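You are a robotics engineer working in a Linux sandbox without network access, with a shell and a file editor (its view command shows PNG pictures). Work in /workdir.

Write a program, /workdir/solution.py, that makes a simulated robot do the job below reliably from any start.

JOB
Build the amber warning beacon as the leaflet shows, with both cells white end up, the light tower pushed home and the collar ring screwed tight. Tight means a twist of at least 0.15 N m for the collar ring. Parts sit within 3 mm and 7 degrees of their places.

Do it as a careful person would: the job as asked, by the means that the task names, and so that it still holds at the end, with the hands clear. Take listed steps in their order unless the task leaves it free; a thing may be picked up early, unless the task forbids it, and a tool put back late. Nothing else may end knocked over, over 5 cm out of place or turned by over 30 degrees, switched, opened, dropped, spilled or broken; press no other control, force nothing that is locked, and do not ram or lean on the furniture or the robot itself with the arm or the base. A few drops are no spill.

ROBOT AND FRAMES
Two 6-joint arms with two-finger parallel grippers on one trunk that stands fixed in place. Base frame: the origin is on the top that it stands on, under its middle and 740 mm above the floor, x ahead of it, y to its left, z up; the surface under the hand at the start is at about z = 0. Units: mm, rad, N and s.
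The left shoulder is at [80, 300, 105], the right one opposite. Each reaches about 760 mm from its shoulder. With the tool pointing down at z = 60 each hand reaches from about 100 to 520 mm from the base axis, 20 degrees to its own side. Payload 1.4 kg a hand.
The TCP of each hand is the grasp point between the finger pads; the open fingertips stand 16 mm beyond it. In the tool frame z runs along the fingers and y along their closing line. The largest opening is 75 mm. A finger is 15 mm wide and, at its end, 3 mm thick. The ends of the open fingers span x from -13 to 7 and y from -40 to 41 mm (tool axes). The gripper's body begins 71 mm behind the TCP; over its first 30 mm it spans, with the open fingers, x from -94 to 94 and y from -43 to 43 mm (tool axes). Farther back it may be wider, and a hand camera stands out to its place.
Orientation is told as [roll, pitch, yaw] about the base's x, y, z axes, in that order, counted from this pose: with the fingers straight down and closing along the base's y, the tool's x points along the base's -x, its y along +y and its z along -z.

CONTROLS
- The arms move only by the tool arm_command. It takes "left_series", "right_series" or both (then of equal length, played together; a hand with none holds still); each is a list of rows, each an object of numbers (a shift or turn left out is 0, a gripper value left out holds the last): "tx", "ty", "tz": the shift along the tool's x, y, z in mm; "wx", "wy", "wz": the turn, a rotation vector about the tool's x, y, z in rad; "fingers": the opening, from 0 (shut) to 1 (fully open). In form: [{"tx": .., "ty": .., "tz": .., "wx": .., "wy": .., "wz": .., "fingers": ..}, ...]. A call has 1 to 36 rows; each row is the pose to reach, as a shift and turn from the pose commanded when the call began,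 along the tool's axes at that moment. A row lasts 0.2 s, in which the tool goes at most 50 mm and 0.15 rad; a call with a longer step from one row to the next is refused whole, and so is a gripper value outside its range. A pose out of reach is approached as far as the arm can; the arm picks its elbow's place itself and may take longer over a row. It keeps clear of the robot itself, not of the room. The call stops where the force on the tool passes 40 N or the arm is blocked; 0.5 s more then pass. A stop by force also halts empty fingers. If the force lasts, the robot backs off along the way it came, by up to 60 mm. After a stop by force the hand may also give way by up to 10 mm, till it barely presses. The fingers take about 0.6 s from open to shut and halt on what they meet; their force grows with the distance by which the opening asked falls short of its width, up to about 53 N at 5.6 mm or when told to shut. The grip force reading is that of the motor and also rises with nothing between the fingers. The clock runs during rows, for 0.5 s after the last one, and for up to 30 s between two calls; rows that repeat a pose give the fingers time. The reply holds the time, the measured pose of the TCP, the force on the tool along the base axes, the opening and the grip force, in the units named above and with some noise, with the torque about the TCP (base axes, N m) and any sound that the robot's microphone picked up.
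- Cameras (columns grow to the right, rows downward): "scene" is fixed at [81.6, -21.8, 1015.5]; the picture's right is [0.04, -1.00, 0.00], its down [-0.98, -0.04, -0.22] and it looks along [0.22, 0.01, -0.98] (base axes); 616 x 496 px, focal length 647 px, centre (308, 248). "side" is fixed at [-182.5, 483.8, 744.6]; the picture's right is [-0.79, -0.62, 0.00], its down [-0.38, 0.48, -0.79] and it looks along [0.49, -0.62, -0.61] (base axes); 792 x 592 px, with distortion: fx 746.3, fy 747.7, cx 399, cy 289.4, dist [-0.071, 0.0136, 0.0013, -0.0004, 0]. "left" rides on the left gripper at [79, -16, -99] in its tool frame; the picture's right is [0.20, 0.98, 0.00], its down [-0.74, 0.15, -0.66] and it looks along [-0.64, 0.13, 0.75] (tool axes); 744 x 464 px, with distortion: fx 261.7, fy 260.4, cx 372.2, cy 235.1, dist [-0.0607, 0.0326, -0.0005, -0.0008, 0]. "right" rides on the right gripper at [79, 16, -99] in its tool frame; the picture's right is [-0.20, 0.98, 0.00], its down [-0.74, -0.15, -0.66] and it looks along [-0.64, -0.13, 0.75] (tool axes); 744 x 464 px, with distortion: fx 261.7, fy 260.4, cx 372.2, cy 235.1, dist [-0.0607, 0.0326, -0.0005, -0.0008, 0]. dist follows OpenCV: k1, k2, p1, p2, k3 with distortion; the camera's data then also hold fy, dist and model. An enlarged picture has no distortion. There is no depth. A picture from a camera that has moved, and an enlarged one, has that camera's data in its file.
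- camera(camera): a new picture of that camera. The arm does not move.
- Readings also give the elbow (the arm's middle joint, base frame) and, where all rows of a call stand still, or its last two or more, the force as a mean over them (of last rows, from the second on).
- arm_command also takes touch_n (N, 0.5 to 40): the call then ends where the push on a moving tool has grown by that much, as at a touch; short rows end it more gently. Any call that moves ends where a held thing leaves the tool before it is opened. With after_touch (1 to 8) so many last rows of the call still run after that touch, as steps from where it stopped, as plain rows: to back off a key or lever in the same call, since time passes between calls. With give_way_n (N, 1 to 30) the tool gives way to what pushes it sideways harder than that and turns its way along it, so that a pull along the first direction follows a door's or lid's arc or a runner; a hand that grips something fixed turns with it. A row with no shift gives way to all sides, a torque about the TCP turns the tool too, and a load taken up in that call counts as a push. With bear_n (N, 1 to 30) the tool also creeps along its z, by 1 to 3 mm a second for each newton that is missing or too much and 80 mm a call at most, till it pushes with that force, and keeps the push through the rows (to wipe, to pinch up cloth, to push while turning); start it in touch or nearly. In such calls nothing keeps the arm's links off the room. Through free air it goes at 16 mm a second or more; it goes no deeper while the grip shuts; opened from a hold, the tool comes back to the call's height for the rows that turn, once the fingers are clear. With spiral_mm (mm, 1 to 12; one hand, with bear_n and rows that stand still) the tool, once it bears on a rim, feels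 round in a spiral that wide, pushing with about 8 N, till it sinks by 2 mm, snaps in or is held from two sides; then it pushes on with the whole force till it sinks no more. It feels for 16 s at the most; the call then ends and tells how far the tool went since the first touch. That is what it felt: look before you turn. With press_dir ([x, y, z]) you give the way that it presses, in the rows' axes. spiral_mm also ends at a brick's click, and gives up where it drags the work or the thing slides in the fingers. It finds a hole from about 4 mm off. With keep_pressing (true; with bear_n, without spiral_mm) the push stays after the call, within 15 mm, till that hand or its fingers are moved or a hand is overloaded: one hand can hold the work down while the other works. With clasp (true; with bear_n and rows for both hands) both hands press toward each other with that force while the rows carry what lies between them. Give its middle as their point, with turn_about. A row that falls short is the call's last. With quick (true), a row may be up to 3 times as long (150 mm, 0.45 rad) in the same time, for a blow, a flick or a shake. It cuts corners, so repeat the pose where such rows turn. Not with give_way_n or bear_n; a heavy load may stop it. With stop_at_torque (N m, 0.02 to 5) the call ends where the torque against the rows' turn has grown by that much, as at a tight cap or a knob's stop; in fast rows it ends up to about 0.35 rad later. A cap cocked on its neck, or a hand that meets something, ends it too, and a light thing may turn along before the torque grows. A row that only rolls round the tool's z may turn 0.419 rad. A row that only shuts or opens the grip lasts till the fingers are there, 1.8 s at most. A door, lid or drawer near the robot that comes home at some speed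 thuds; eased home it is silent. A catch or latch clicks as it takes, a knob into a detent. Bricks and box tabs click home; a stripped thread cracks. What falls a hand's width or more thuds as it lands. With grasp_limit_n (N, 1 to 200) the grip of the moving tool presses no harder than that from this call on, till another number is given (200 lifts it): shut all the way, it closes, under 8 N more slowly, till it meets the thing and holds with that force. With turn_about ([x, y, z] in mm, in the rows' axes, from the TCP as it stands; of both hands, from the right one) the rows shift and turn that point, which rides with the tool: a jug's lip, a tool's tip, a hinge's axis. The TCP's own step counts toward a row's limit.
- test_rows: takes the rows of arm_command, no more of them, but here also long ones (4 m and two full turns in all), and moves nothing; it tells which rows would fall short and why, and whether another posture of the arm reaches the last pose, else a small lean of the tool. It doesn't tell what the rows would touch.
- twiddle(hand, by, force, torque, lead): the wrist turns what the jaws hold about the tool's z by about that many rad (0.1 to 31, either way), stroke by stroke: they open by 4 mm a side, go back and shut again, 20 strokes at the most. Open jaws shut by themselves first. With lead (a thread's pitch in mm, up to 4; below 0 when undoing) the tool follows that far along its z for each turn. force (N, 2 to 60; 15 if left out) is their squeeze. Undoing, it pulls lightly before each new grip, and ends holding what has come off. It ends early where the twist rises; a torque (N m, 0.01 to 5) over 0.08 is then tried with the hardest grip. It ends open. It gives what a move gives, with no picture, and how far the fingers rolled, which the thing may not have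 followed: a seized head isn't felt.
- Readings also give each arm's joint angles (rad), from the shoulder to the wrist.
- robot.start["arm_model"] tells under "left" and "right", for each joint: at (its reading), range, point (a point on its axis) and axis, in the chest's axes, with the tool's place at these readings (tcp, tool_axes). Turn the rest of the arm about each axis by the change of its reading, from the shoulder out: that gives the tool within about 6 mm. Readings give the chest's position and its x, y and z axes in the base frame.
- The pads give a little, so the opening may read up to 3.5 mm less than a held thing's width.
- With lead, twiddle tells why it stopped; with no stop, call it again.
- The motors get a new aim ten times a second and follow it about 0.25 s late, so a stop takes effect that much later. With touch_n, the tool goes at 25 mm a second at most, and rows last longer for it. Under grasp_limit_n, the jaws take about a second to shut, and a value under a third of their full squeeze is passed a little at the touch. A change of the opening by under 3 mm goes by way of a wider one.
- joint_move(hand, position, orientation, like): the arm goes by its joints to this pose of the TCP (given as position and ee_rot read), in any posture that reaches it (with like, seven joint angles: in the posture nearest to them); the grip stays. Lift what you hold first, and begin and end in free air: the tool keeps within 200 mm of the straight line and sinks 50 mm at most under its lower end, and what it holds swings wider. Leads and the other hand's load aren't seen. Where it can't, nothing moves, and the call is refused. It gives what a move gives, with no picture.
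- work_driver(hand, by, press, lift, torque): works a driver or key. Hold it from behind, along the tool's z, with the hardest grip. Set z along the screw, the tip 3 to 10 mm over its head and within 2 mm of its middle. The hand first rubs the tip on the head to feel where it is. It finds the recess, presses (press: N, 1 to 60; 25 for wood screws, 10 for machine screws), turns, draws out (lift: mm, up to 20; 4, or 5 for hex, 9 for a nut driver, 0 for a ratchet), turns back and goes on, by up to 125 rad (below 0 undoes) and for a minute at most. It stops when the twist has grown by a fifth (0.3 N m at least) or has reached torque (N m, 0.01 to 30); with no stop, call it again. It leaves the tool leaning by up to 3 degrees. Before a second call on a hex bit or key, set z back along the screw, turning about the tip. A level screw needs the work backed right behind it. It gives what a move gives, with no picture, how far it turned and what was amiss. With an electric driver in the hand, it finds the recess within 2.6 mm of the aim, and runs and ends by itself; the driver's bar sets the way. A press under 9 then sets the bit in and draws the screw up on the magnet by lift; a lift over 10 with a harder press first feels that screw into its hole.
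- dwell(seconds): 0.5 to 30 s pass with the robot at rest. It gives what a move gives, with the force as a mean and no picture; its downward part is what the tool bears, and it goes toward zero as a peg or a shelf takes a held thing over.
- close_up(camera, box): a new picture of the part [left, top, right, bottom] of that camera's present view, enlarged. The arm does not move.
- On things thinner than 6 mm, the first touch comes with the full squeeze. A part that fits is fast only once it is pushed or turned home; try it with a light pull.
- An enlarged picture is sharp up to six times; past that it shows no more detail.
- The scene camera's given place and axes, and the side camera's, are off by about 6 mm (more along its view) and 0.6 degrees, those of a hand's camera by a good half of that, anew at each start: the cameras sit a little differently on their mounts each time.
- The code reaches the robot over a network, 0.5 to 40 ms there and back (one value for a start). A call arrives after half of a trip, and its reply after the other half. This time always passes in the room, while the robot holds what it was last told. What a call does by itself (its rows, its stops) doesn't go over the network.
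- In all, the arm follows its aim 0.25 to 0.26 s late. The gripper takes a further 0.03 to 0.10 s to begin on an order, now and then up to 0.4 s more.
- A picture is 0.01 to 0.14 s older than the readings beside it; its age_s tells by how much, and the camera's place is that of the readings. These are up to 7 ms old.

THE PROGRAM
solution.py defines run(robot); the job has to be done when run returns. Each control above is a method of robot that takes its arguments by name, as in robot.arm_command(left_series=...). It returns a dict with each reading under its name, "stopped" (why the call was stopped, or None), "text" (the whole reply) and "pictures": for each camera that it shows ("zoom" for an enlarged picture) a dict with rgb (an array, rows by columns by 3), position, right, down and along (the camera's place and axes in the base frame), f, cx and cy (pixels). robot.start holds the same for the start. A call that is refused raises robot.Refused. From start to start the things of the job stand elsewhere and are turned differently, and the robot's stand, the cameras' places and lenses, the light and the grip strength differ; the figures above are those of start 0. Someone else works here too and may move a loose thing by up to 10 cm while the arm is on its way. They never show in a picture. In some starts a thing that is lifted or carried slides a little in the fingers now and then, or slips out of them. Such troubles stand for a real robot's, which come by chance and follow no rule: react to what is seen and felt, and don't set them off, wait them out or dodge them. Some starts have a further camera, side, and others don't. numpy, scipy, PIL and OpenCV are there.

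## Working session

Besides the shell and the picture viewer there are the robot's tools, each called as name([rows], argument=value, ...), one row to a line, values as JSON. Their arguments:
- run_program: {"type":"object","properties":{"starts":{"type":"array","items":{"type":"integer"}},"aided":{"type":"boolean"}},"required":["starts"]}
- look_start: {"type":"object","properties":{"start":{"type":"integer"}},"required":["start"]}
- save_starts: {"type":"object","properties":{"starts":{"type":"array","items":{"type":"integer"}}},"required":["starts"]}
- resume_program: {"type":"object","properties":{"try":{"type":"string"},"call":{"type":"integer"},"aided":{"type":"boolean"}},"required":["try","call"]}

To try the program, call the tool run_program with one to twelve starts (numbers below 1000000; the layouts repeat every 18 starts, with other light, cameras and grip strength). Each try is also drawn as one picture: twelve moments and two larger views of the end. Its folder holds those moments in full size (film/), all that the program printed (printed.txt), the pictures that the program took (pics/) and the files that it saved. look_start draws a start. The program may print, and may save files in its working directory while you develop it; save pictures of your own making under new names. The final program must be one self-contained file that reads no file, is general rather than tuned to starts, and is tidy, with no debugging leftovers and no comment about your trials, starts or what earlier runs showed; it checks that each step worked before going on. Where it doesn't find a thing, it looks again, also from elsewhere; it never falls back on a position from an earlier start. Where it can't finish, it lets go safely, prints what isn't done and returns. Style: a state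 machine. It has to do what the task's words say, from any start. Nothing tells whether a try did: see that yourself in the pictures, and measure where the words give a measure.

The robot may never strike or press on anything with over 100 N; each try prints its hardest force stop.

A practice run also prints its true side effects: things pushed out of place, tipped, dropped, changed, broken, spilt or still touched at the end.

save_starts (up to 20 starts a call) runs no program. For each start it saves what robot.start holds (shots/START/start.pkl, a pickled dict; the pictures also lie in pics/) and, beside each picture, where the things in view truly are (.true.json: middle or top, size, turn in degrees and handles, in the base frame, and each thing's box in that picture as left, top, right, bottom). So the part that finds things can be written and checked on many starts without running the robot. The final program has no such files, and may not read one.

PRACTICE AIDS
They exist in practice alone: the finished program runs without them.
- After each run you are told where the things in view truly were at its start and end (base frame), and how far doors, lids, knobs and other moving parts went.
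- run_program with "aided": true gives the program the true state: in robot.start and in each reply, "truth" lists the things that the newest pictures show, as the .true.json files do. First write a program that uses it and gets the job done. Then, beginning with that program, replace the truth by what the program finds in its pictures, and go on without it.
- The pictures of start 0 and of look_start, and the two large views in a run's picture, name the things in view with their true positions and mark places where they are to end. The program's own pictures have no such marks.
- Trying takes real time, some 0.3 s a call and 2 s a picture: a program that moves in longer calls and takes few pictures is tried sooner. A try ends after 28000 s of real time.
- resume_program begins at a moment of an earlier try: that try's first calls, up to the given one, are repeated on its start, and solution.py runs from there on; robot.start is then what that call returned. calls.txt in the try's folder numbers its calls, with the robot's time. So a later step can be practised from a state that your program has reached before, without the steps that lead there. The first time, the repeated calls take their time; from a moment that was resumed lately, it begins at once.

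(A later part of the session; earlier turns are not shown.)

```bash
cd /workdir && cat src/00_head.py src/05_geom.py src/10_shapes.py src/12_parts.py
```

```text
"""Builds the amber warning beacon: cells, flasher board, light tower, seal ring, lens and collar ring.

Parts are found in the fixed cameras and then measured in enlarged hand-camera pictures by fitting their
outlines. The same pictures calibrate each arm, whose readings are some degrees off. A state machine takes the
leaflet's steps in order, looks at the result of each one, and repeats what did not work.
Units: mm, rad, N. Poses are 4 x 4 matrices in the base frame.
"""
import functools
import itertools

import cv2
import numpy as np
from scipy import ndimage

UP = np.array([0.0, 0.0, 1.0])
DEG = np.pi / 180


class Setback(Exception):
    """A step did not work out; the state machine looks again and decides what to repeat."""


# ---------------------------------------------------------------- geometry

def rot(vector):
    return cv2.Rodrigues(np.asarray(vector, float))[0]


def rotvec(matrix):
    return cv2.Rodrigues(np.ascontiguousarray(matrix[:3, :3]))[0].ravel()


def frame(position=(0, 0, 0), rotation=None):
    pose = np.eye(4)
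    pose[:3, 3] = position
    if rotation is not None:
        pose[:3, :3] = rotation
    return pose


def upright(position, yaw=0.0):
    return frame(position, rot(UP * yaw))


def inverse(pose):
    return frame(-pose[:3, :3].T @ pose[:3, 3], pose[:3, :3].T)


def apply(pose, points):
    return np.asarray(points, float) @ pose[:3, :3].T + pose[:3, 3]


def shifted(pose, shift):
    return frame(pose[:3, 3] + shift, pose[:3, :3])


def nudged(pose, twist):
    """The pose shifted by twist[:3] and turned about its own origin by twist[3:], both in base axes."""
    return frame(pose[:3, 3] + twist[:3], rot(twist[3:]) @ pose[:3, :3])


def twist_to(start, end):
    return np.r_[end[:3, 3] - start[:3, 3], rotvec(end[:3, :3] @ start[:3, :3].T)]


def unit(vectors):
    vectors = np.asarray(vectors, float)
    return vectors / np.maximum(np.linalg.norm(vectors, axis=-1, keepdims=True), 1e-9)


def norm(vector):
    return float(np.linalg.norm(vector))


def wrapped(angle, period=2 * np.pi):
    return (angle + period / 2) % period - period / 2


def yaw_of(pose):
    return float(np.arctan2(pose[1, 0] - pose[0, 1], pose[0, 0] + pose[1, 1]))


def tilt_of(pose):
    return float(np.arccos(np.clip(pose[2, 2], -1, 1)))


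def first(items):
    return items[0]


def orthonormal(matrix):
    u, _, v = np.linalg.svd(matrix)
    return u @ v


# ---------------------------------------------------------------- shapes

# What tells the two sides of an edge apart: weights on the logarithms of red, green and blue.
CUES = {
    "dark": (-0.5, -0.5, -0.5),
    "faint": (-1.5, -1.5, -1.5),
    "light": (0.5, 0.5, 0.5),
    "white": (3.0, -2.0, 0.5),
    "yellow": (0.5, 0.5, -1.0),
    "blue": (-1.0, 0.0, 1.0),
    "red": (1.5, -1.5, 0.0),
    "amber": (1.5, -0.5, -1.0),
}
SIDES = {"in": (-1, 0), "out": (1, 0), "up": (0, 1), "down": (0, -1)}
CELL = 4.0
GRID = np.stack(np.meshgrid(np.arange(-60, 720, CELL), np.arange(-800, 700, CELL), [0.0], indexing="ij"), -1)[:, :, 0]


class Rim:
    """A level circle. Its cue colour lies to `side`; `arc` may keep only the half near to or far from the eye."""

    def __init__(self, radius, z, cue, side="in", arc=None, at=(0, 0)):
        self.radius, self.centre, self.cue, self.side, self.arc = radius, np.array([*at, z], float), cue, side, arc
        self.count = int(np.clip(2 * np.pi * radius / 1.4, 16, 90))

    def sample(self, eye):
        angles = (np.arange(self.count) + 0.5) * 2 * np.pi / self.count
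        radial = np.stack([np.cos(angles), np.sin(angles), 0 * angles], 1)
        points = self.centre + self.radius * radial
        facing = (unit(eye - points) * radial).sum(1)
        keep = {None: np.ones(self.count, bool), "near": facing > 0.08, "far": facing < 0.0}[self.arc]
        outward, upward = SIDES[self.side]
        return points, np.cross(UP, radial), outward * radial + upward * UP, keep


class Flank:
    """The two outlines of an upright cylinder or cone, from (radius, z) `low` to `high`."""

    def __init__(self, low, high, cue, at=(0, 0)):
        self.low, self.high, self.cue, self.at = low, high, cue, np.array([*at, 0], float)
        self.count = int(np.clip(abs(high[1] - low[1]) / 1.4, 2, 24))

    def sample(self, eye):
        (r0, z0), (r1, z1) = self.low, self.high
        slope = (r1 - r0) / (z1 - z0)
        away = eye - self.at
        cosine = (r0 + slope * (away[2] - z0)) / max(np.hypot(*away[:2]), 1e-6)
        angles = np.arctan2(away[1], away[0]) + np.repeat([-1, 1], self.count) * np.arccos(np.clip(cosine, -1, 1))
        radial = np.stack([np.cos(angles), np.sin(angles), 0 * angles], 1)
        heights = np.tile((np.arange(self.count) + 0.5) / self.count, 2)[:, None] * (z1 - z0)
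        points = self.at + (r0 + slope * heights) * radial + (z0 + heights) * UP
        return points, unit(UP + slope * radial), -radial, np.full(len(points), abs(cosine) < 0.95)


class Line:
    """A straight edge with its cue colour toward `side`; it counts only where the eye sees the face `shown`
    and does not see the face `hidden` (both are outward normals)."""

    def __init__(self, start, end, cue, side, shown=None, hidden=None):
        self.start, self.end, self.side = np.array(start, float), np.array(end, float), np.array(side, float)
        self.cue, self.shown, self.hidden = cue, shown, hidden
        self.count = int(np.clip(norm(self.end - self.start) / 1.4, 2, 24))

    def sample(self, eye):
        along = self.end - self.start
        points = self.start + (np.arange(self.count)[:, None] + 0.5) / self.count * along
        sight = unit(eye - self.start - along / 2)
        keep = ((self.shown is None or sight @ self.shown > 0.15)
                and (self.hidden is None or sight @ self.hidden < 0.02))
        ones = np.ones((self.count, 1))
        return points, ones * unit(along), ones * self.side, np.full(self.count, keep)


def outline(corners, cue, shown):
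    """The edges of a flat polygon filled with the cue colour."""
    corners = np.array(corners, float)
    return [Line(a, b, cue, corners.mean(0) - (a + b) / 2, shown=np.array(shown, float))
            for a, b in zip(corners, np.roll(corners, -1, 0))]


def box_outline(low, high, cue):
    """The edges of a box, each counted where it parts a face that is seen from one that is not."""
    bounds, axes, edges = np.array([low, high], float), np.eye(3), []
    for face, other in itertools.permutations(range(3), 2):
        along = 3 - face - other
        for i, j in itertools.product((0, 1), repeat=2):
            ends = np.zeros((2, 3))
            ends[:, face], ends[:, other], ends[:, along] = bounds[i, face], bounds[j, other], bounds[:, along]
            shown, hidden = (2 * i - 1) * axes[face], (2 * j - 1) * axes[other]
            edges.append(Line(*ends, cue, -hidden, shown, hidden))
    return edges


class Tube:
    """An upright solid of revolution with straight walls."""

    def __init__(self, radius, z0, z1, bore=0.0, at=(0, 0)):
        self.radius, self.z0, self.z1, self.bore, self.at = radius, z0, z1, bore, at

    def distance(self, points):
        r = np.hypot(points[..., 0] - self.at[0], points[..., 1] - self.at[1])
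        sideways = np.maximum(r - self.radius, self.bore - r) if self.bore else r - self.radius
        return np.maximum(sideways, np.maximum(self.z0 - points[..., 2], points[..., 2] - self.z1))


class Box:
    def __init__(self, low, high):
        self.low, self.high = np.array(low, float), np.array(high, float)

    def distance(self, points):
        return np.maximum(self.low - points, points - self.high).max(-1)


class Relief:
    """What stands on the marked cells of the table's grid: up to `height`, leaning away from the free cells."""

    def __init__(self, marked, height, lean=0.0):
        self.gaps = CELL * (ndimage.distance_transform_edt(~marked) - ndimage.distance_transform_edt(marked))
        self.height, self.lean = height, lean

    def distance(self, points):
        gaps, z = self.gaps[cells_at(points)], points[..., 2]
        return np.maximum(gaps * np.cos(self.lean) + z * np.sin(self.lean), z - self.height)


def cells_at(points):
    index = np.rint((points[..., :2] - GRID[0, 0, :2]) / CELL).astype(int)
    return tuple(np.moveaxis(np.clip(index, 0, np.array(GRID.shape[:2]) - 1), -1, 0))


class Shape:
    """The edges by which a thing is recognised, the solids that it fills, and the turn about its z after which
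    it looks the same again (0 for a round thing)."""

    def __init__(self, edges, solids, period=0.0):
        self.edges, self.solids, self.period = edges, solids, period
        if edges:
            samples = [edge.sample(np.array([300.0, 0, 300]))[0] for edge in edges]
            self.cues = np.concatenate([[list(CUES).index(edge.cue)] * len(points) for edge, points in zip(edges, samples)])
            self.cloud = np.vstack(samples)[::3]

    def distance(self, points):
        return np.min([solid.distance(points) for solid in self.solids], 0)

    def sample(self, eye):
        return [np.concatenate(column) for column in zip(*(edge.sample(eye) for edge in self.edges))]


# ---------------------------------------------------------------- the parts, each in its own frame (z up, 0 at its foot)

WELL_X, WELL_FLOOR, NECK_TOP = 9.2, 38.0, 53.3
POST_Y, POST_SHOULDER, POST_TIP = 14.4, 65.5, 74.0
SEAL_HEIGHT, HOLDER_TOP = 3.5, 15.5
SOCKET_TOP, TOWER_HALF, TOWER_HEIGHT, BLADE_LENGTH = 11.6, 6.3, 23.6, 8.1
SEAT_HEIGHTS = {"board": POST_SHOULDER, "tower": POST_SHOULDER + SOCKET_TOP, "seal": 46.0, "lens": 50.0, "collar": 41.5}


def base_shape():
    edges = [Rim(29.75, 0, "dark", "up", "near"), Rim(29.75, 7.65, "dark", "in", "far"),
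             Flank((29.75, 0), (29.75, 7.65), "dark"), Rim(27.2, 7.65, "yellow", "up", "near"),
             Flank((27.3, 15), (27.3, 32), "yellow"), Rim(24.65, 33, "yellow", "out", "near"),
             Flank((24.9, 38), (24.9, 43), "dark"), Rim(24.8, 44, "dark", "in", "far"),
             Rim(20.05, NECK_TOP, "dark", "in", "far"), Rim(20.05, NECK_TOP, "faint", "down", "near")]
    solids = [Tube(29.75, 0, 7.65), Tube(27.2, 0, 32.7), Tube(24.65, 0, 44), Tube(20.05, 0, NECK_TOP - 0.8)]
    for k in (-1, 1):
        well, post = (k * WELL_X, 0), (0, k * POST_Y)
        edges += [Rim(8.5, NECK_TOP, "faint", "in", "near", well), Rim(8.15, NECK_TOP - 0.8, "faint", "in", "far", well),
                  Flank((2.65, NECK_TOP), (2.65, POST_SHOULDER), "faint", post),
                  Flank((1.66, POST_SHOULDER), (1.66, 70.8), "dark", post),
                  Flank((1.66, 70.8), (0.4, POST_TIP), "dark", post)]
        solids += [Tube(2.65, 0, POST_SHOULDER, at=post), Tube(1.66, 0, 71, at=post), Tube(0.9, 0, POST_TIP, at=post)]
    return Shape(edges, solids, np.pi)


def cell_shape():
    return Shape([Rim(7.5, 0, "blue", "up", "near"), Flank((7.5, 0), (7.5, 18.1), "blue"),
                  Rim(7.5, 18.1, "blue", "down", "near"), Flank((7.5, 18.1), (7.5, 25.5), "white"),
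                  Rim(7.5, 25.5, "white", "in", "far"), Rim(4.2, 25.5, "blue"), Rim(2.9, 26.6, "blue", "out"),
                  Rim(7.5, 0, "blue", "in", "far")],
                 [Tube(7.5, 0, 25.5), Tube(2.9, 0, 26.6)])


def board_shape():
    socket = (-8.48, -6.0, 1.3), (8.48, 6.0, SOCKET_TOP)
    edges = [Rim(18.55, 1.3, "white", "in", "far"), Rim(18.55, -0.2, "white", "up", "near")] + box_outline(*socket, "dark")
    for y in (-POST_Y, POST_Y):
        edges += [Rim(3.25, 1.3, "yellow", at=(0, y)), Rim(2.3, 1.3, "yellow", "out", at=(0, y))]
    return Shape(edges, [Tube(18.55, -0.3, 1.4), Box(*socket)], np.pi)


def tower_shape():
    """The foot of the tower is that of its white body; the blades reach below it."""
    body = (-TOWER_HALF, -TOWER_HALF, 0), (TOWER_HALF, TOWER_HALF, TOWER_HEIGHT)
    edges = box_outline(*body, "white")
    for quarter, z in itertools.product(range(4), (4.4, 11.8, 19.2)):
        turn = rot(UP * quarter * np.pi / 2)
        lamp = [(TOWER_HALF + 0.35, 2.57 * a, z + 2.57 * b) for a, b in ((-1, -1), (1, -1), (1, 1), (-1, 1))]
        edges += outline(lamp @ turn.T, "yellow", turn[:, 0])
    for x in (-3.35, 3.35):
        edges += [Line((x + k * 1.52, 0, 0), (x + k * 1.52, 0, 2 - BLADE_LENGTH), "yellow", (-k, 0, 0)) for k in (-1, 1)]
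        edges += [Line((x - 0.4, 0, -BLADE_LENGTH), (x + 0.4, 0, -BLADE_LENGTH), "yellow", UP)]
    return Shape(edges, [Box(*body)], np.pi)


def seal_shape():
    return Shape([Rim(24.7, 0, "red", "up", "near"), Rim(24.7, SEAL_HEIGHT, "red", "in", "far"),
                  Rim(20.6, SEAL_HEIGHT, "red", "out", "near"), Rim(20.6, SEAL_HEIGHT, "light", "out", "far")],
                 [Tube(24.7, 0, SEAL_HEIGHT, 20.6)])


def lens_shape():
    return Shape([Rim(24.8, 0, "amber", "up", "near"), Flank((22.2, 14), (21.25, 52), "amber"),
                  Rim(19.8, 58.7, "amber", "in", "far")],
                 [Tube(24.8, 0, 2.5), Tube(21.2, 0, 55), Tube(19.3, 0, 58.2), Tube(12, 0, 62)])


def collar_shape():
    return Shape([Rim(29.45, 0, "dark", "up", "near"), Flank((29.25, 2), (29.25, 17.5), "dark"),
                  Rim(28.25, 19.5, "dark", "in", "far"), Rim(23.05, 19.5, "dark", "out", "near"),
                  Rim(25.8, 0, "dark", "up", "far")],
                 [Tube(29.2, 0, 17, 26.0), Tube(28.2, 17, 19.5, 23.05)])


def holder_shape():
    """The pink slab on whose boss the seal ring comes; the boss is at its origin."""
    corners = [(x, y, HOLDER_TOP) for x, y in ((-34, -36), (110, -36), (110, 36), (-34, 36))]
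    return Shape(outline(corners, "red", UP) + [Rim(18.5, 29.5, "dark", "in", "far")],
                 [Box((-36, -38, 0), (112, 38, 3)), Box((-34, -36, 0), (110, 36, HOLDER_TOP - 0.5)), Tube(19.5, 0, 29)],
                 2 * np.pi)


def on_side(radius, roll=0.0):
    return frame(UP * radius, rot([np.pi / 2, 0, 0]) @ rot(UP * roll))


SHAPES = {"base": base_shape(), "cell": cell_shape(), "board": board_shape(), "tower": tower_shape(),
          "seal": seal_shape(), "lens": lens_shape(), "collar": collar_shape(), "holder": holder_shape()}
# The ways in which each thing may rest on the table.
POSTURES = {kind: [frame()] for kind in SHAPES}
POSTURES["cell"].append(on_side(7.5))
POSTURES["seal"].append(frame(UP * 25))
POSTURES["tower"] = [on_side(6.65), on_side(6.65, np.pi / 2)]
```

```bash
cd /workdir && cat src/20_vision.py src/30_arm.py
```

```text
# ---------------------------------------------------------------- pictures and fitting

RAY_STEPS = np.r_[np.arange(0.6, 6, 0.6), np.arange(6, 36, 1.2), np.arange(36, 120, 3.0)]
CUE_WEIGHTS = np.array(list(CUES.values()), np.float32)


def camera_pose(picture):
    axes = np.array([picture["right"], picture["down"], picture["along"]], float).T
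    return frame(picture["position"], orthonormal(axes))


class View:
    """A picture with the pose of its camera and the things, as (shape, pose), that may hide others in it."""

    def __init__(self, picture, pose=None, screens=()):
        self.rgb = picture["rgb"].astype(np.float32)
        self.logs = np.log(cv2.GaussianBlur(self.rgb, (0, 0), 1.0) + 12)
        self.size = np.array(self.rgb.shape[1::-1])
        self.pose = camera_pose(picture) if pose is None else pose
        self.focal = np.array([picture["f"], picture.get("fy", picture["f"])], float)
        self.centre = np.array([picture["cx"], picture["cy"]], float) - 0.5
        self.dist = np.array(picture.get("dist", np.zeros(5)), float)
        self.screens = list(screens)

    @property
    def eye(self):
        return self.pose[:3, 3]

    def project(self, points):
        local = apply(inverse(self.pose), points)
        flat = np.clip(local[..., :2] / np.maximum(local[..., 2:], 1e-3), -3, 3)
        square = (flat ** 2).sum(-1, keepdims=True)
        return flat * (1 + self.dist[0] * square + self.dist[1] * square ** 2) * self.focal + self.centre

    def on_plane(self, pixels, z):
        seen = flat = (np.asarray(pixels, float) - self.centre) / self.focal
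        for _ in range(6):
            square = (flat ** 2).sum(-1, keepdims=True)
            flat = seen / (1 + self.dist[0] * square + self.dist[1] * square ** 2)
        rays = np.concatenate([flat, np.ones_like(flat[..., :1])], -1) @ self.pose[:3, :3].T
        return self.eye + rays * (z - self.eye[2]) / np.minimum(rays[..., 2:], -1e-3)

    def scale(self, point):
        """Pixels per mm at a point."""
        return self.focal[0] / max(apply(inverse(self.pose), point)[2], 1.0)

    def holds(self, pixels, margin=3):
        return ((pixels > margin) & (pixels < self.size - 1 - margin)).all(-1)

    def hidden(self, points, screens):
        rays = points[:, None] + RAY_STEPS[:, None] * unit(self.eye - points)[:, None]
        covered = np.zeros(len(points), bool)
        for shape, pose in screens:
            covered |= (shape.distance(apply(inverse(pose), rays)) < -0.12).any(1)
        return covered

    def read(self, image, pixels):
        pixels = pixels.astype(np.float32)
        return cv2.remap(image, pixels[..., 0], pixels[..., 1], cv2.INTER_LINEAR, borderMode=cv2.BORDER_REPLICATE)


class Trace:
    """The points of a shape's edges that a view shows, with their places and normals in the picture."""

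    def __init__(self, view, shape, pose, chosen=None):
        points, tangents, sides, keep = shape.sample(apply(inverse(pose), view.eye))
        points = apply(pose, points)
        if chosen is None:
            chosen = np.flatnonzero(keep)
            chosen = chosen[~view.hidden(points[chosen], [(shape, pose)] + view.screens)]
        self.chosen, self.points, self.cues = chosen, points[chosen], shape.cues[chosen]
        self.pixels = view.project(self.points)
        ahead = unit(view.project(self.points + 0.1 * tangents[chosen] @ pose[:3, :3].T) - self.pixels)
        inward = view.project(self.points + 0.1 * unit(sides[chosen]) @ pose[:3, :3].T) - self.pixels
        normals = ahead[:, ::-1] * [1, -1]
        self.normals = normals * np.sign((normals * inward).sum(1))[:, None]


def find_edges(view, trace, reach):
    """For each traced point: how far along its normal the picture's edge lies, and how strong that edge is."""
    half = int(np.ceil(reach)) + 4
    offsets = np.arange(-half, half + 1)
    along = trace.normals[:, ::-1] * [1, -1]
    pixels = trace.pixels[:, None] + offsets[:, None] * trace.normals[:, None]
    colours = np.mean([view.read(view.rgb, pixels + k * along[:, None]) for k in (-2, -1, 0, 1, 2)], 0)
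    signal = (np.log(colours + 12) * CUE_WEIGHTS[trace.cues][:, None]).sum(-1)
    rise = 3 * ndimage.gaussian_filter1d(signal, 1.2, axis=1, order=1, mode="nearest")
    peaks = (rise >= np.roll(rise, 1, 1)) & (rise >= np.roll(rise, -1, 1)) & (np.abs(offsets) <= half - 4)
    merit = np.where(peaks, np.tanh(rise / 0.4), -1) * np.exp(-(offsets / reach) ** 2)
    best, rows = merit.argmax(1).clip(4, 2 * half - 4), np.arange(len(merit))
    window = colours[rows[:, None], best[:, None] + np.arange(-4, 5)]
    step = window[:, 6] - window[:, 2]
    slopes = np.maximum((np.diff(window, axis=1) * step[:, None]).sum(-1), 0) ** 2
    slopes *= [0.2, 0.8, 1, 1, 1, 1, 0.8, 0.2]
    fine = (slopes * np.arange(-3.5, 4)).sum(1) / np.maximum(slopes.sum(1), 1e-6)
    strength = np.where(merit[rows, best] > 0, rise[rows, best], 0) * view.holds(trace.pixels)
    return offsets[best] + fine, strength


class Fit:
    """A fitted pose, the share of edge points that were met, and the pose's information matrix."""

    def __init__(self, pose, quality=0.0, count=0, information=None):
        self.pose, self.quality, self.count = pose, quality, count
        self.information = np.zeros((6, 6)) if information is None else information


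def fit(view, shape, pose, spread, reach=2.0):
    """Draws a shape's edges onto those of the picture. `spread` tells how well the pose is known: six
    deviations (shift and turn, base axes) or their covariance; `reach` is the first search range in mm."""
    spread = np.asarray(spread, float)
    prior = np.diag(1 / spread ** 2) if spread.ndim == 1 else np.linalg.inv(spread)
    if not shape.period:
        prior[3:, 3:] += 1e6 * np.outer(pose[:3, 2], pose[:3, 2])
    scale, start, chosen = view.scale(pose[:3, 3]), pose, None
    ranges = np.geomspace(max(reach * scale, 2.5), max(0.3 * scale, 2.0), 7)
    for turn, span in enumerate(ranges):
        trace = Trace(view, shape, pose, None if turn in (0, 3) else chosen)
        chosen = trace.chosen
        if len(chosen) < 8:
            return Fit(start)
        gaps, strength = find_edges(view, trace, span)
        arms = trace.points - pose[:3, 3]
        moves = [np.broadcast_to(axis, arms.shape) for axis in np.eye(3)] + [np.cross(axis, arms) for axis in np.eye(3)]
        jacobian = np.stack([((view.project(trace.points + 1e-3 * move) - trace.pixels) * trace.normals).sum(1) / 1e-3
                             for move in moves], 1)
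        trust = np.clip((strength - 0.05) / 0.25, 0, 1)
        twist, drift = np.zeros(6), twist_to(start, pose)
        for width in np.geomspace(span, max(span / 4, 0.9), 5):
            weights = trust / (1 + ((gaps - jacobian @ twist) / width) ** 2) ** 2 / (2 * width) ** 2
            information = (jacobian.T * weights) @ jacobian
            twist = np.linalg.solve(information + prior, (jacobian.T * weights) @ gaps - prior @ drift)
        pose = nudged(pose, twist)
    met = (np.abs(gaps - jacobian @ twist) < max(0.22 * scale, 1.2)) & (strength > 0.12)
    shown = view.holds(trace.pixels)
    return Fit(pose, met.sum() / max(shown.sum(), 0.5 * len(shown)), int(met.sum()), information)


def search(view, shape, pose, radius, grain=1.5):
    """Slides a shape over the picture, by up to `radius` mm on the level; gives the best score and pose."""
    trace = Trace(view, shape, pose)
    if len(trace.chosen) < 8:
        return -1.0, pose
    centre = trace.points.mean(0)
    scale = view.scale(centre)
    gap = max(grain * scale * 0.8, 1.0)
    steps = np.arange(-np.ceil(radius / grain), np.ceil(radius / grain) + 1) * grain
    shifts = np.array([(x, y, 0) for x in steps for y in steps if np.hypot(x, y) <= radius + 1e-6])
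    slides = view.project(centre + shifts) - view.project(centre)
    some = slice(None, None, max(1, len(trace.chosen) // 110))
    pixels, normals = trace.pixels[some] + slides[:, None], gap * trace.normals[some]
    contrast = view.read(view.logs, pixels + normals) - view.read(view.logs, pixels - normals)
    scores = (np.tanh((contrast * CUE_WEIGHTS[trace.cues[some]]).sum(-1) / 0.5) * view.holds(pixels)).mean(1)
    return float(scores.max()), shifted(pose, shifts[scores.argmax()])


def find(view, shape, pose, doubt):
    """Searches for a shape as far from `pose` as the covariance `doubt` allows, and fits it."""
    radius = 3 * np.sqrt(max(doubt[0, 0], doubt[1, 1]))
    period = 2 * np.pi if tilt_of(pose) > 1 else shape.period
    steps = int(min(3 * np.sqrt(doubt[5, 5]), period / 2) / (12 * DEG))
    guesses = [nudged(pose, np.r_[np.zeros(5), k * 12 * DEG]) for k in range(-steps, steps + 1)]
    found = [search(view, shape, guess, radius, np.clip(radius / 10, 0.8, 2.5)) for guess in guesses]
    guesses = [guess for _, guess in sorted(found, key=lambda item: -item[0])[:4]] + [pose]
    guesses = [fit(view, shape, guess, doubt, np.clip(radius / 5, 1.5, 3)).pose for guess in guesses]
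    return max((fit(view, shape, guess, doubt, 1.0) for guess in guesses), key=lambda result: result.quality)


# ---------------------------------------------------------------- the arms

TOOL_DOWN = np.diag([-1.0, 1.0, -1.0])
UPPER_ARM, FOREARM, WRIST, HAND = 264.0, np.array([-60.0, 0, 245.0]), 74.0, np.array([44.0, 0, 166.2])
FULL_OPENING, FINGERTIP, MAX_ROWS = 75.0, 16.0, 36
STIFFNESS = np.array([80.0, 80.0, 80.0, 10.0, 10.0, 10.0])
# Along a finger: z, the x of its slanting back edge, and its thickness. Its straight front edge is at x = 7.
FINGER_Z = np.array([-76, -62, -52, -45, -33, -10, 16.0])
FINGER_BACK = np.array([-96, -94, -64, -56, -45, -27.5, -4.7])
FINGER_THICKNESS = np.array([27, 27, 24.5, 21.6, 16.7, 7.3, 2.9])
# How far an arm may be off: six joint zeros, a shift and turn of its foot, a shift and turn of its tool.
ARM_ERRORS = np.r_[[3 * DEG] * 6, [15.0] * 3, [1.2 * DEG] * 3, [1.5] * 3, [0.4 * DEG] * 3]


class Fingers:
    """Both fingers at one opening, as a solid in the tool frame, grown by `margin`."""

    def __init__(self, opening, margin):
        self.opening, self.margin = opening, margin

    def distance(self, points):
        x, y, z = points[..., 0], np.abs(points[..., 1]) - self.opening / 2, points[..., 2]
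        return np.max([x - 7, np.interp(z, FINGER_Z, FINGER_BACK) - x, -y, y - np.interp(z, FINGER_Z, FINGER_THICKNESS),
                       z - FINGERTIP], 0) - self.margin


def finger_shape(opening):
    edges = []
    for k in (-1, 1):
        def at(x, y, z):
            return x, k * (opening / 2 + y), z
        edges += [Line(at(7, 3.22, 14), at(7.2, 7.32, -9.5), "dark", (0, -k, 0)),
                  Line(at(7.2, 8.15, -12.5), at(7.5, 21.6, -45), "dark", (0, -k, 0)),
                  Line(at(5.5, 0, 15.7), at(-3.2, 0, 15.7), "dark", -UP), Line(at(7, 1, 16), at(7, 1.8, 16), "dark", -UP),
                  Line(at(-6.2, 0, 14.3), at(-31, 0.86, -14), "dark", (1, 0, -0.5))]
    return Shape(edges, [Fingers(opening, -1.5)], np.pi)


@functools.lru_cache(None)
def hand_spheres(opening, side):
    """The gripper and its camera as rows of x, y, z and radius in the tool frame."""
    rows = []
    for z, k in itertools.product((16, 13, 10, 6, 2, -3, -10, -18, -26, -35, -45, -54, -62), (-1, 1)):
        back, thickness = np.interp(z, FINGER_Z, FINGER_BACK), np.interp(z, FINGER_Z, FINGER_THICKNESS)
        for x in np.linspace(back, 7, 2 + int((7 - back) / (3.0 if z > 0 else 9.0))):
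            rows += [(x, k * (opening / 2 + y), z, 0) for y in (0, thickness)]
    wide = max(opening / 2 + 13, 30)
    rows += [(x, y, -85, 15) for x in np.linspace(-83, 0, 5) for y in np.linspace(-wide, wide, 5)]
    rows += [(-50, 0, -120, 44), (-44, 0, -160, 38), (87, 17 if side == "right" else -17, -108, 21)]
    rows += [(x, 0, -122, 16) for x in (5, 30, 55)]
    return np.array(rows, float)


def cross_matrix(v):
    return np.array([[0, -v[2], v[1]], [v[2], 0, -v[0]], [-v[1], v[0], 0]])


class Arm:
    """One arm. Joint angles are as read; poses are true ones, as far as `errors` is calibrated."""

    def __init__(self, link, side):
        self.link, self.side = link, side
        start = link.reply
        model = start["arm_model"][side]
        self.foot = np.array(start["chest position"]) + [*model["point"][0][:2], 0]
        self.limits = np.array(model["range"])[[0, 1, 3, 4, 5, 6]]
        self.limits[4] -= np.pi / 2
        if side == "left":
            self.limits[0] = -self.limits[0, ::-1]
        self.errors = np.zeros(18)
        self.command, self.lag = self.reading, np.zeros(6)
        self.home = self.joints
        self.picture = start["pictures"][side]
        self.mount = inverse(self.reading) @ camera_pose(self.picture)
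        self.held, self.calibrated, self.known_outline = None, False, (None, None)

    @property
    def reading(self):
        roll, pitch, yaw = self.link.reply[self.side + "_ee_rot"]
        turn = rot([0, 0, yaw]) @ rot([0, pitch, 0]) @ rot([roll, 0, 0])
        return frame(self.link.reply[self.side + "_position"], turn @ TOOL_DOWN)

    @property
    def joints(self):
        return self.solve(self.reading, strict=False)

    @property
    def opening(self):
        return self.link.reply[self.side + "_width"]

    @property
    def pose(self):
        return self.pose_at(self.joints)

    @property
    def camera(self):
        return self.pose @ self.mount

    @property
    def handicap(self):
        """What it adds to the cost of a plan to use this arm."""
        return 0.0 if self.calibrated else 3.0

    @property
    def outline(self):
        """The arm as it stands, in a few spheres."""
        if self.known_outline[0] is not self.link.reply:
            hand = hand_spheres(FULL_OPENING, self.side)[::4]
            spheres = np.vstack([np.c_[apply(self.pose, hand[:, :3]), hand[:, 3] + 5], self.link_spheres(self.joints)])
            self.known_outline = self.link.reply, spheres
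        return self.known_outline[1]

    def chain(self, q):
        """The ideal arm: its tool pose, and each joint's axis and a point on it."""
        x, y = np.eye(3)[:2]
        base = rot(UP * q[0])
        upper, fore, wrist = (base @ rot(y * angle) for angle in np.cumsum(q[1:4]))
        tool = wrist @ rot(x * q[4]) @ rot(UP * q[5])
        points = np.cumsum([self.foot, 20 * base[:, 0], UPPER_ARM * upper[:, 2], fore @ FOREARM, WRIST * wrist[:, 2],
                            0 * UP], 0)
        axes = np.array([UP, base[:, 1], base[:, 1], base[:, 1], wrist[:, 0], tool[:, 2]])
        return frame(points[5] + tool @ HAND, tool), axes, points

    def solve(self, pose, strict=True):
        """The ideal arm's joints for a tool pose; None where it is out of reach, if strict."""
        wrist = pose[:3, 3] - pose[:3, :3] @ HAND - self.foot
        swing = np.arctan2(wrist[1], wrist[0])
        local = rot(-UP * swing) @ pose[:3, :3]
        pitch = np.arctan2(local[0, 2], local[2, 2])
        out, high = np.hypot(*wrist[:2]) - 20 - WRIST * np.sin(pitch), wrist[2] - WRIST * np.cos(pitch)
        fore = norm(FOREARM)
        cosine = (out ** 2 + high ** 2 - UPPER_ARM ** 2 - fore ** 2) / (2 * UPPER_ARM * fore)
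        if strict and abs(cosine) > 0.93:
            return None
        bend = np.arccos(np.clip(cosine, -1, 1))
        shoulder = np.arctan2(out, high) - np.arctan2(fore * np.sin(bend), UPPER_ARM + fore * np.cos(bend))
        elbow = bend - np.arctan2(FOREARM[0], FOREARM[2])
        return np.array([swing, shoulder, elbow, wrapped(pitch - shoulder - elbow),
                         np.arcsin(np.clip(-local[1, 2], -1, 1)), np.arctan2(local[1, 0], local[1, 1])])

    def corrections(self):
        foot = nudged(frame(self.foot), self.errors[6:12]) @ frame(-self.foot)
        return foot, nudged(np.eye(4), self.errors[12:])

    def pose_at(self, q):
        foot, tool = self.corrections()
        return foot @ self.chain(q + self.errors[:6])[0] @ tool

    def joints_for(self, pose, margin=0.0):
        """The readings at which the tool truly has this pose, or None where that is beyond the arm."""
        foot, tool = self.corrections()
        true = self.solve(inverse(foot) @ pose @ inverse(tool))
        if true is None:
            return None
        q = true - self.errors[:6]
        return q if min(self.slack(q), self.slack(true)) >= margin else None

    def slack(self, q):
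        return min((q - self.limits[:, 0]).min(), (self.limits[:, 1] - q).min())

    def error_jacobian(self, q, point):
        """How a point that rides with the tool is shifted and turned by each of the arm's errors."""
        pose, axes, points = self.chain(q + self.errors[:6])
        blocks = [np.vstack([np.cross(axes, point - points).T, axes.T])]
        for turn, origin in ((np.eye(3), self.foot), (pose[:3, :3], pose[:3, 3])):
            blocks.append(np.block([[turn, -cross_matrix(point - origin) @ turn], [np.zeros((3, 3)), turn]]))
        return np.hstack(blocks)

    def link_spheres(self, q):
        _, axes, points = self.chain(q + self.errors[:6])
        points = apply(self.corrections()[0], points)
        centres = [*np.linspace(points[1], points[2], 6)[1:], *np.linspace(points[2], points[3], 6)[1:],
                   (points[3] + points[4]) / 2 - 40 * axes[4], points[4] - 40 * axes[4]]
        return np.c_[centres, np.full(len(centres), 42.0)]

    def effort(self, a, b, stride, swing):
        """How many rows it takes from one posture to another, at `stride` mm and `swing` rad a row."""
        poses = [self.chain(q)[0] for q in np.linspace(a, b, 5)]
        twists = np.array([twist_to(*pair) for pair in zip(poses, poses[1:])])
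        return int(4 * max(np.linalg.norm(twists[:, :3], axis=1).max() / stride,
                           np.linalg.norm(twists[:, 3:], axis=1).max() / swing)) + 1

    @property
    def aim(self):
        """The posture that the arm was last told to take."""
        return self.solve(self.command, strict=False) + self.lag

    def play(self, path, fingers=None, adapt=True, **options):
        """Runs through these joint angles, a row each if it can, and tells why it was stopped, if it was. With
        `adapt`, most of what the arm falls short by is made up for in the next call."""
        path = [q for a, b in zip([self.aim, *path], path) for q in np.linspace(a, b, self.effort(a, b, 46, 0.14) + 1)[1:]]
        for begin in range(0, len(path), MAX_ROWS):
            goals, rows = [self.chain(q - self.lag)[0] for q in path[begin:begin + MAX_ROWS]], []
            for goal in goals:
                step = inverse(self.command) @ goal
                rows.append(dict(zip(("tx", "ty", "tz", "wx", "wy", "wz"), map(float, (*step[:3, 3], *rotvec(step))))))
                if fingers is not None:
                    rows[-1]["fingers"] = float(np.clip(fingers / FULL_OPENING, 0, 1))
            stopped = self.link.call("arm_command", **{self.side + "_series": rows}, **options)["stopped"]
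            self.command = self.chain(self.joints - self.lag)[0] if stopped else goals[-1]
            if stopped:
                return stopped
        if adapt:
            self.lag += 0.6 * np.clip(self.joints - path[-1], -0.02, 0.02)
        return None

    def sweep(self, waypoints, fingers=None):
        """Moves by the joints through these postures, at an easy pace."""
        path = [self.joints]
        for q in waypoints:
            path += list(np.linspace(path[-1], q, self.effort(path[-1], q, 30, 0.12) + 1)[1:])
        if self.play(path[1:-1] + [path[-2] * 0.3 + path[-1] * 0.7, path[-1]], fingers):
            raise Setback(f"the {self.side} arm was stopped on its way")

    def straining(self, q, force, point, torque=0.0):
        """The aim at which the soft joints, held at `q`, push down on `point` and twist about the vertical."""
        _, axes, points = self.chain(q + self.errors[:6])
        levers = apply(inverse(self.corrections()[0]), point) - points
        return q + (np.cross(axes, levers) @ UP * -force / 1000 + axes @ UP * torque) / STIFFNESS

    def push(self, pose, force, point, rows=3):
        """Aims for a pose and, on top of that, pushes down on `point` with `force`."""
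        q = self.joints_for(pose)
        if q is None or self.play([self.straining(q, force, point)] * rows, adapt=False):
            raise Setback(f"the {self.side} hand could not push")

    def line(self, goal, step):
        """The postures along a straight way to a pose, `step` mm apart."""
        start = self.pose
        twist = twist_to(start, goal)
        count = int(max(norm(twist[:3]) / step, norm(twist[3:]) / 0.1)) + 1
        path = [self.joints_for(nudged(start, twist * (k + 1) / count)) for k in range(count)]
        if any(q is None for q in path):
            raise Setback(f"a pose is out of the {self.side} arm's reach")
        return path

    def glide(self, goal, step=12.0, tolerance=None, fingers=None):
        """Goes straight to a pose and, if a tolerance is given, corrects until it is that near."""
        for _ in range(6):
            if self.play(self.line(goal, step), fingers):
                raise Setback(f"the {self.side} hand ran into something")
            if tolerance is None or norm(twist_to(self.pose, goal)[:3]) < tolerance:
                return

    def stay(self, rows=1, fingers=None, **options):
        return self.play([self.aim] * rows, fingers, adapt=False, **options)

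    def open_to(self, opening):
        """Sets the empty fingers to an opening and waits for them."""
        for _ in range(3):
            if abs(self.opening - opening) > 1.5:
                self.stay(1, opening)

    def snap(self, points, pad):
        """An enlarged picture of these points, with `pad` mm to spare around them."""
        wide = View(self.picture, self.camera)
        pixels, spare = wide.project(points), pad * wide.scale(points.mean(0))
        low, high = pixels.min(0) - spare, pixels.max(0) + spare
        size = wide.size * np.clip(((high - low) / wide.size).max(), 1 / 5.9, 1)
        corner = np.clip((low + high - size) / 2, 0, wide.size - size)
        return View(self.link.close_up(self.side, [*corner, *(corner + size)]), self.camera)

    def find_fingers(self):
        """Corrects the camera's place on the hand by where it sees the open fingers."""
        shape, pose = finger_shape(self.opening), self.pose
        view = self.snap(apply(pose, shape.cloud[shape.cloud[:, 2] > -16]), 8)
        spread = np.r_[[5.0] * 3, [0.006] * 3]
        result = fit(view, shape, search(view, shape, pose, 9, 1.0)[1], spread, 3.0)
        result = fit(view, shape, result.pose, spread, 1.0)
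        if result.quality > 0.55:
            self.mount = inverse(result.pose) @ self.camera
        return result.quality > 0.55


class Link:
    """The way to the robot; keeps the newest readings."""

    def __init__(self, robot):
        self.robot, self.reply, self.sounds = robot, robot.start, []

    def call(self, control, **arguments):
        reply = getattr(self.robot, control)(**arguments)
        self.reply = {**self.reply, **reply}
        self.sounds += [line for line in reply["text"].splitlines() if line.startswith("heard")]
        return reply

    def close_up(self, camera, box):
        return self.robot.close_up(camera=camera, box=[int(edge) for edge in box])["pictures"]["zoom"]

    def camera(self, camera):
        return self.robot.camera(camera=camera)["pictures"][camera]
```

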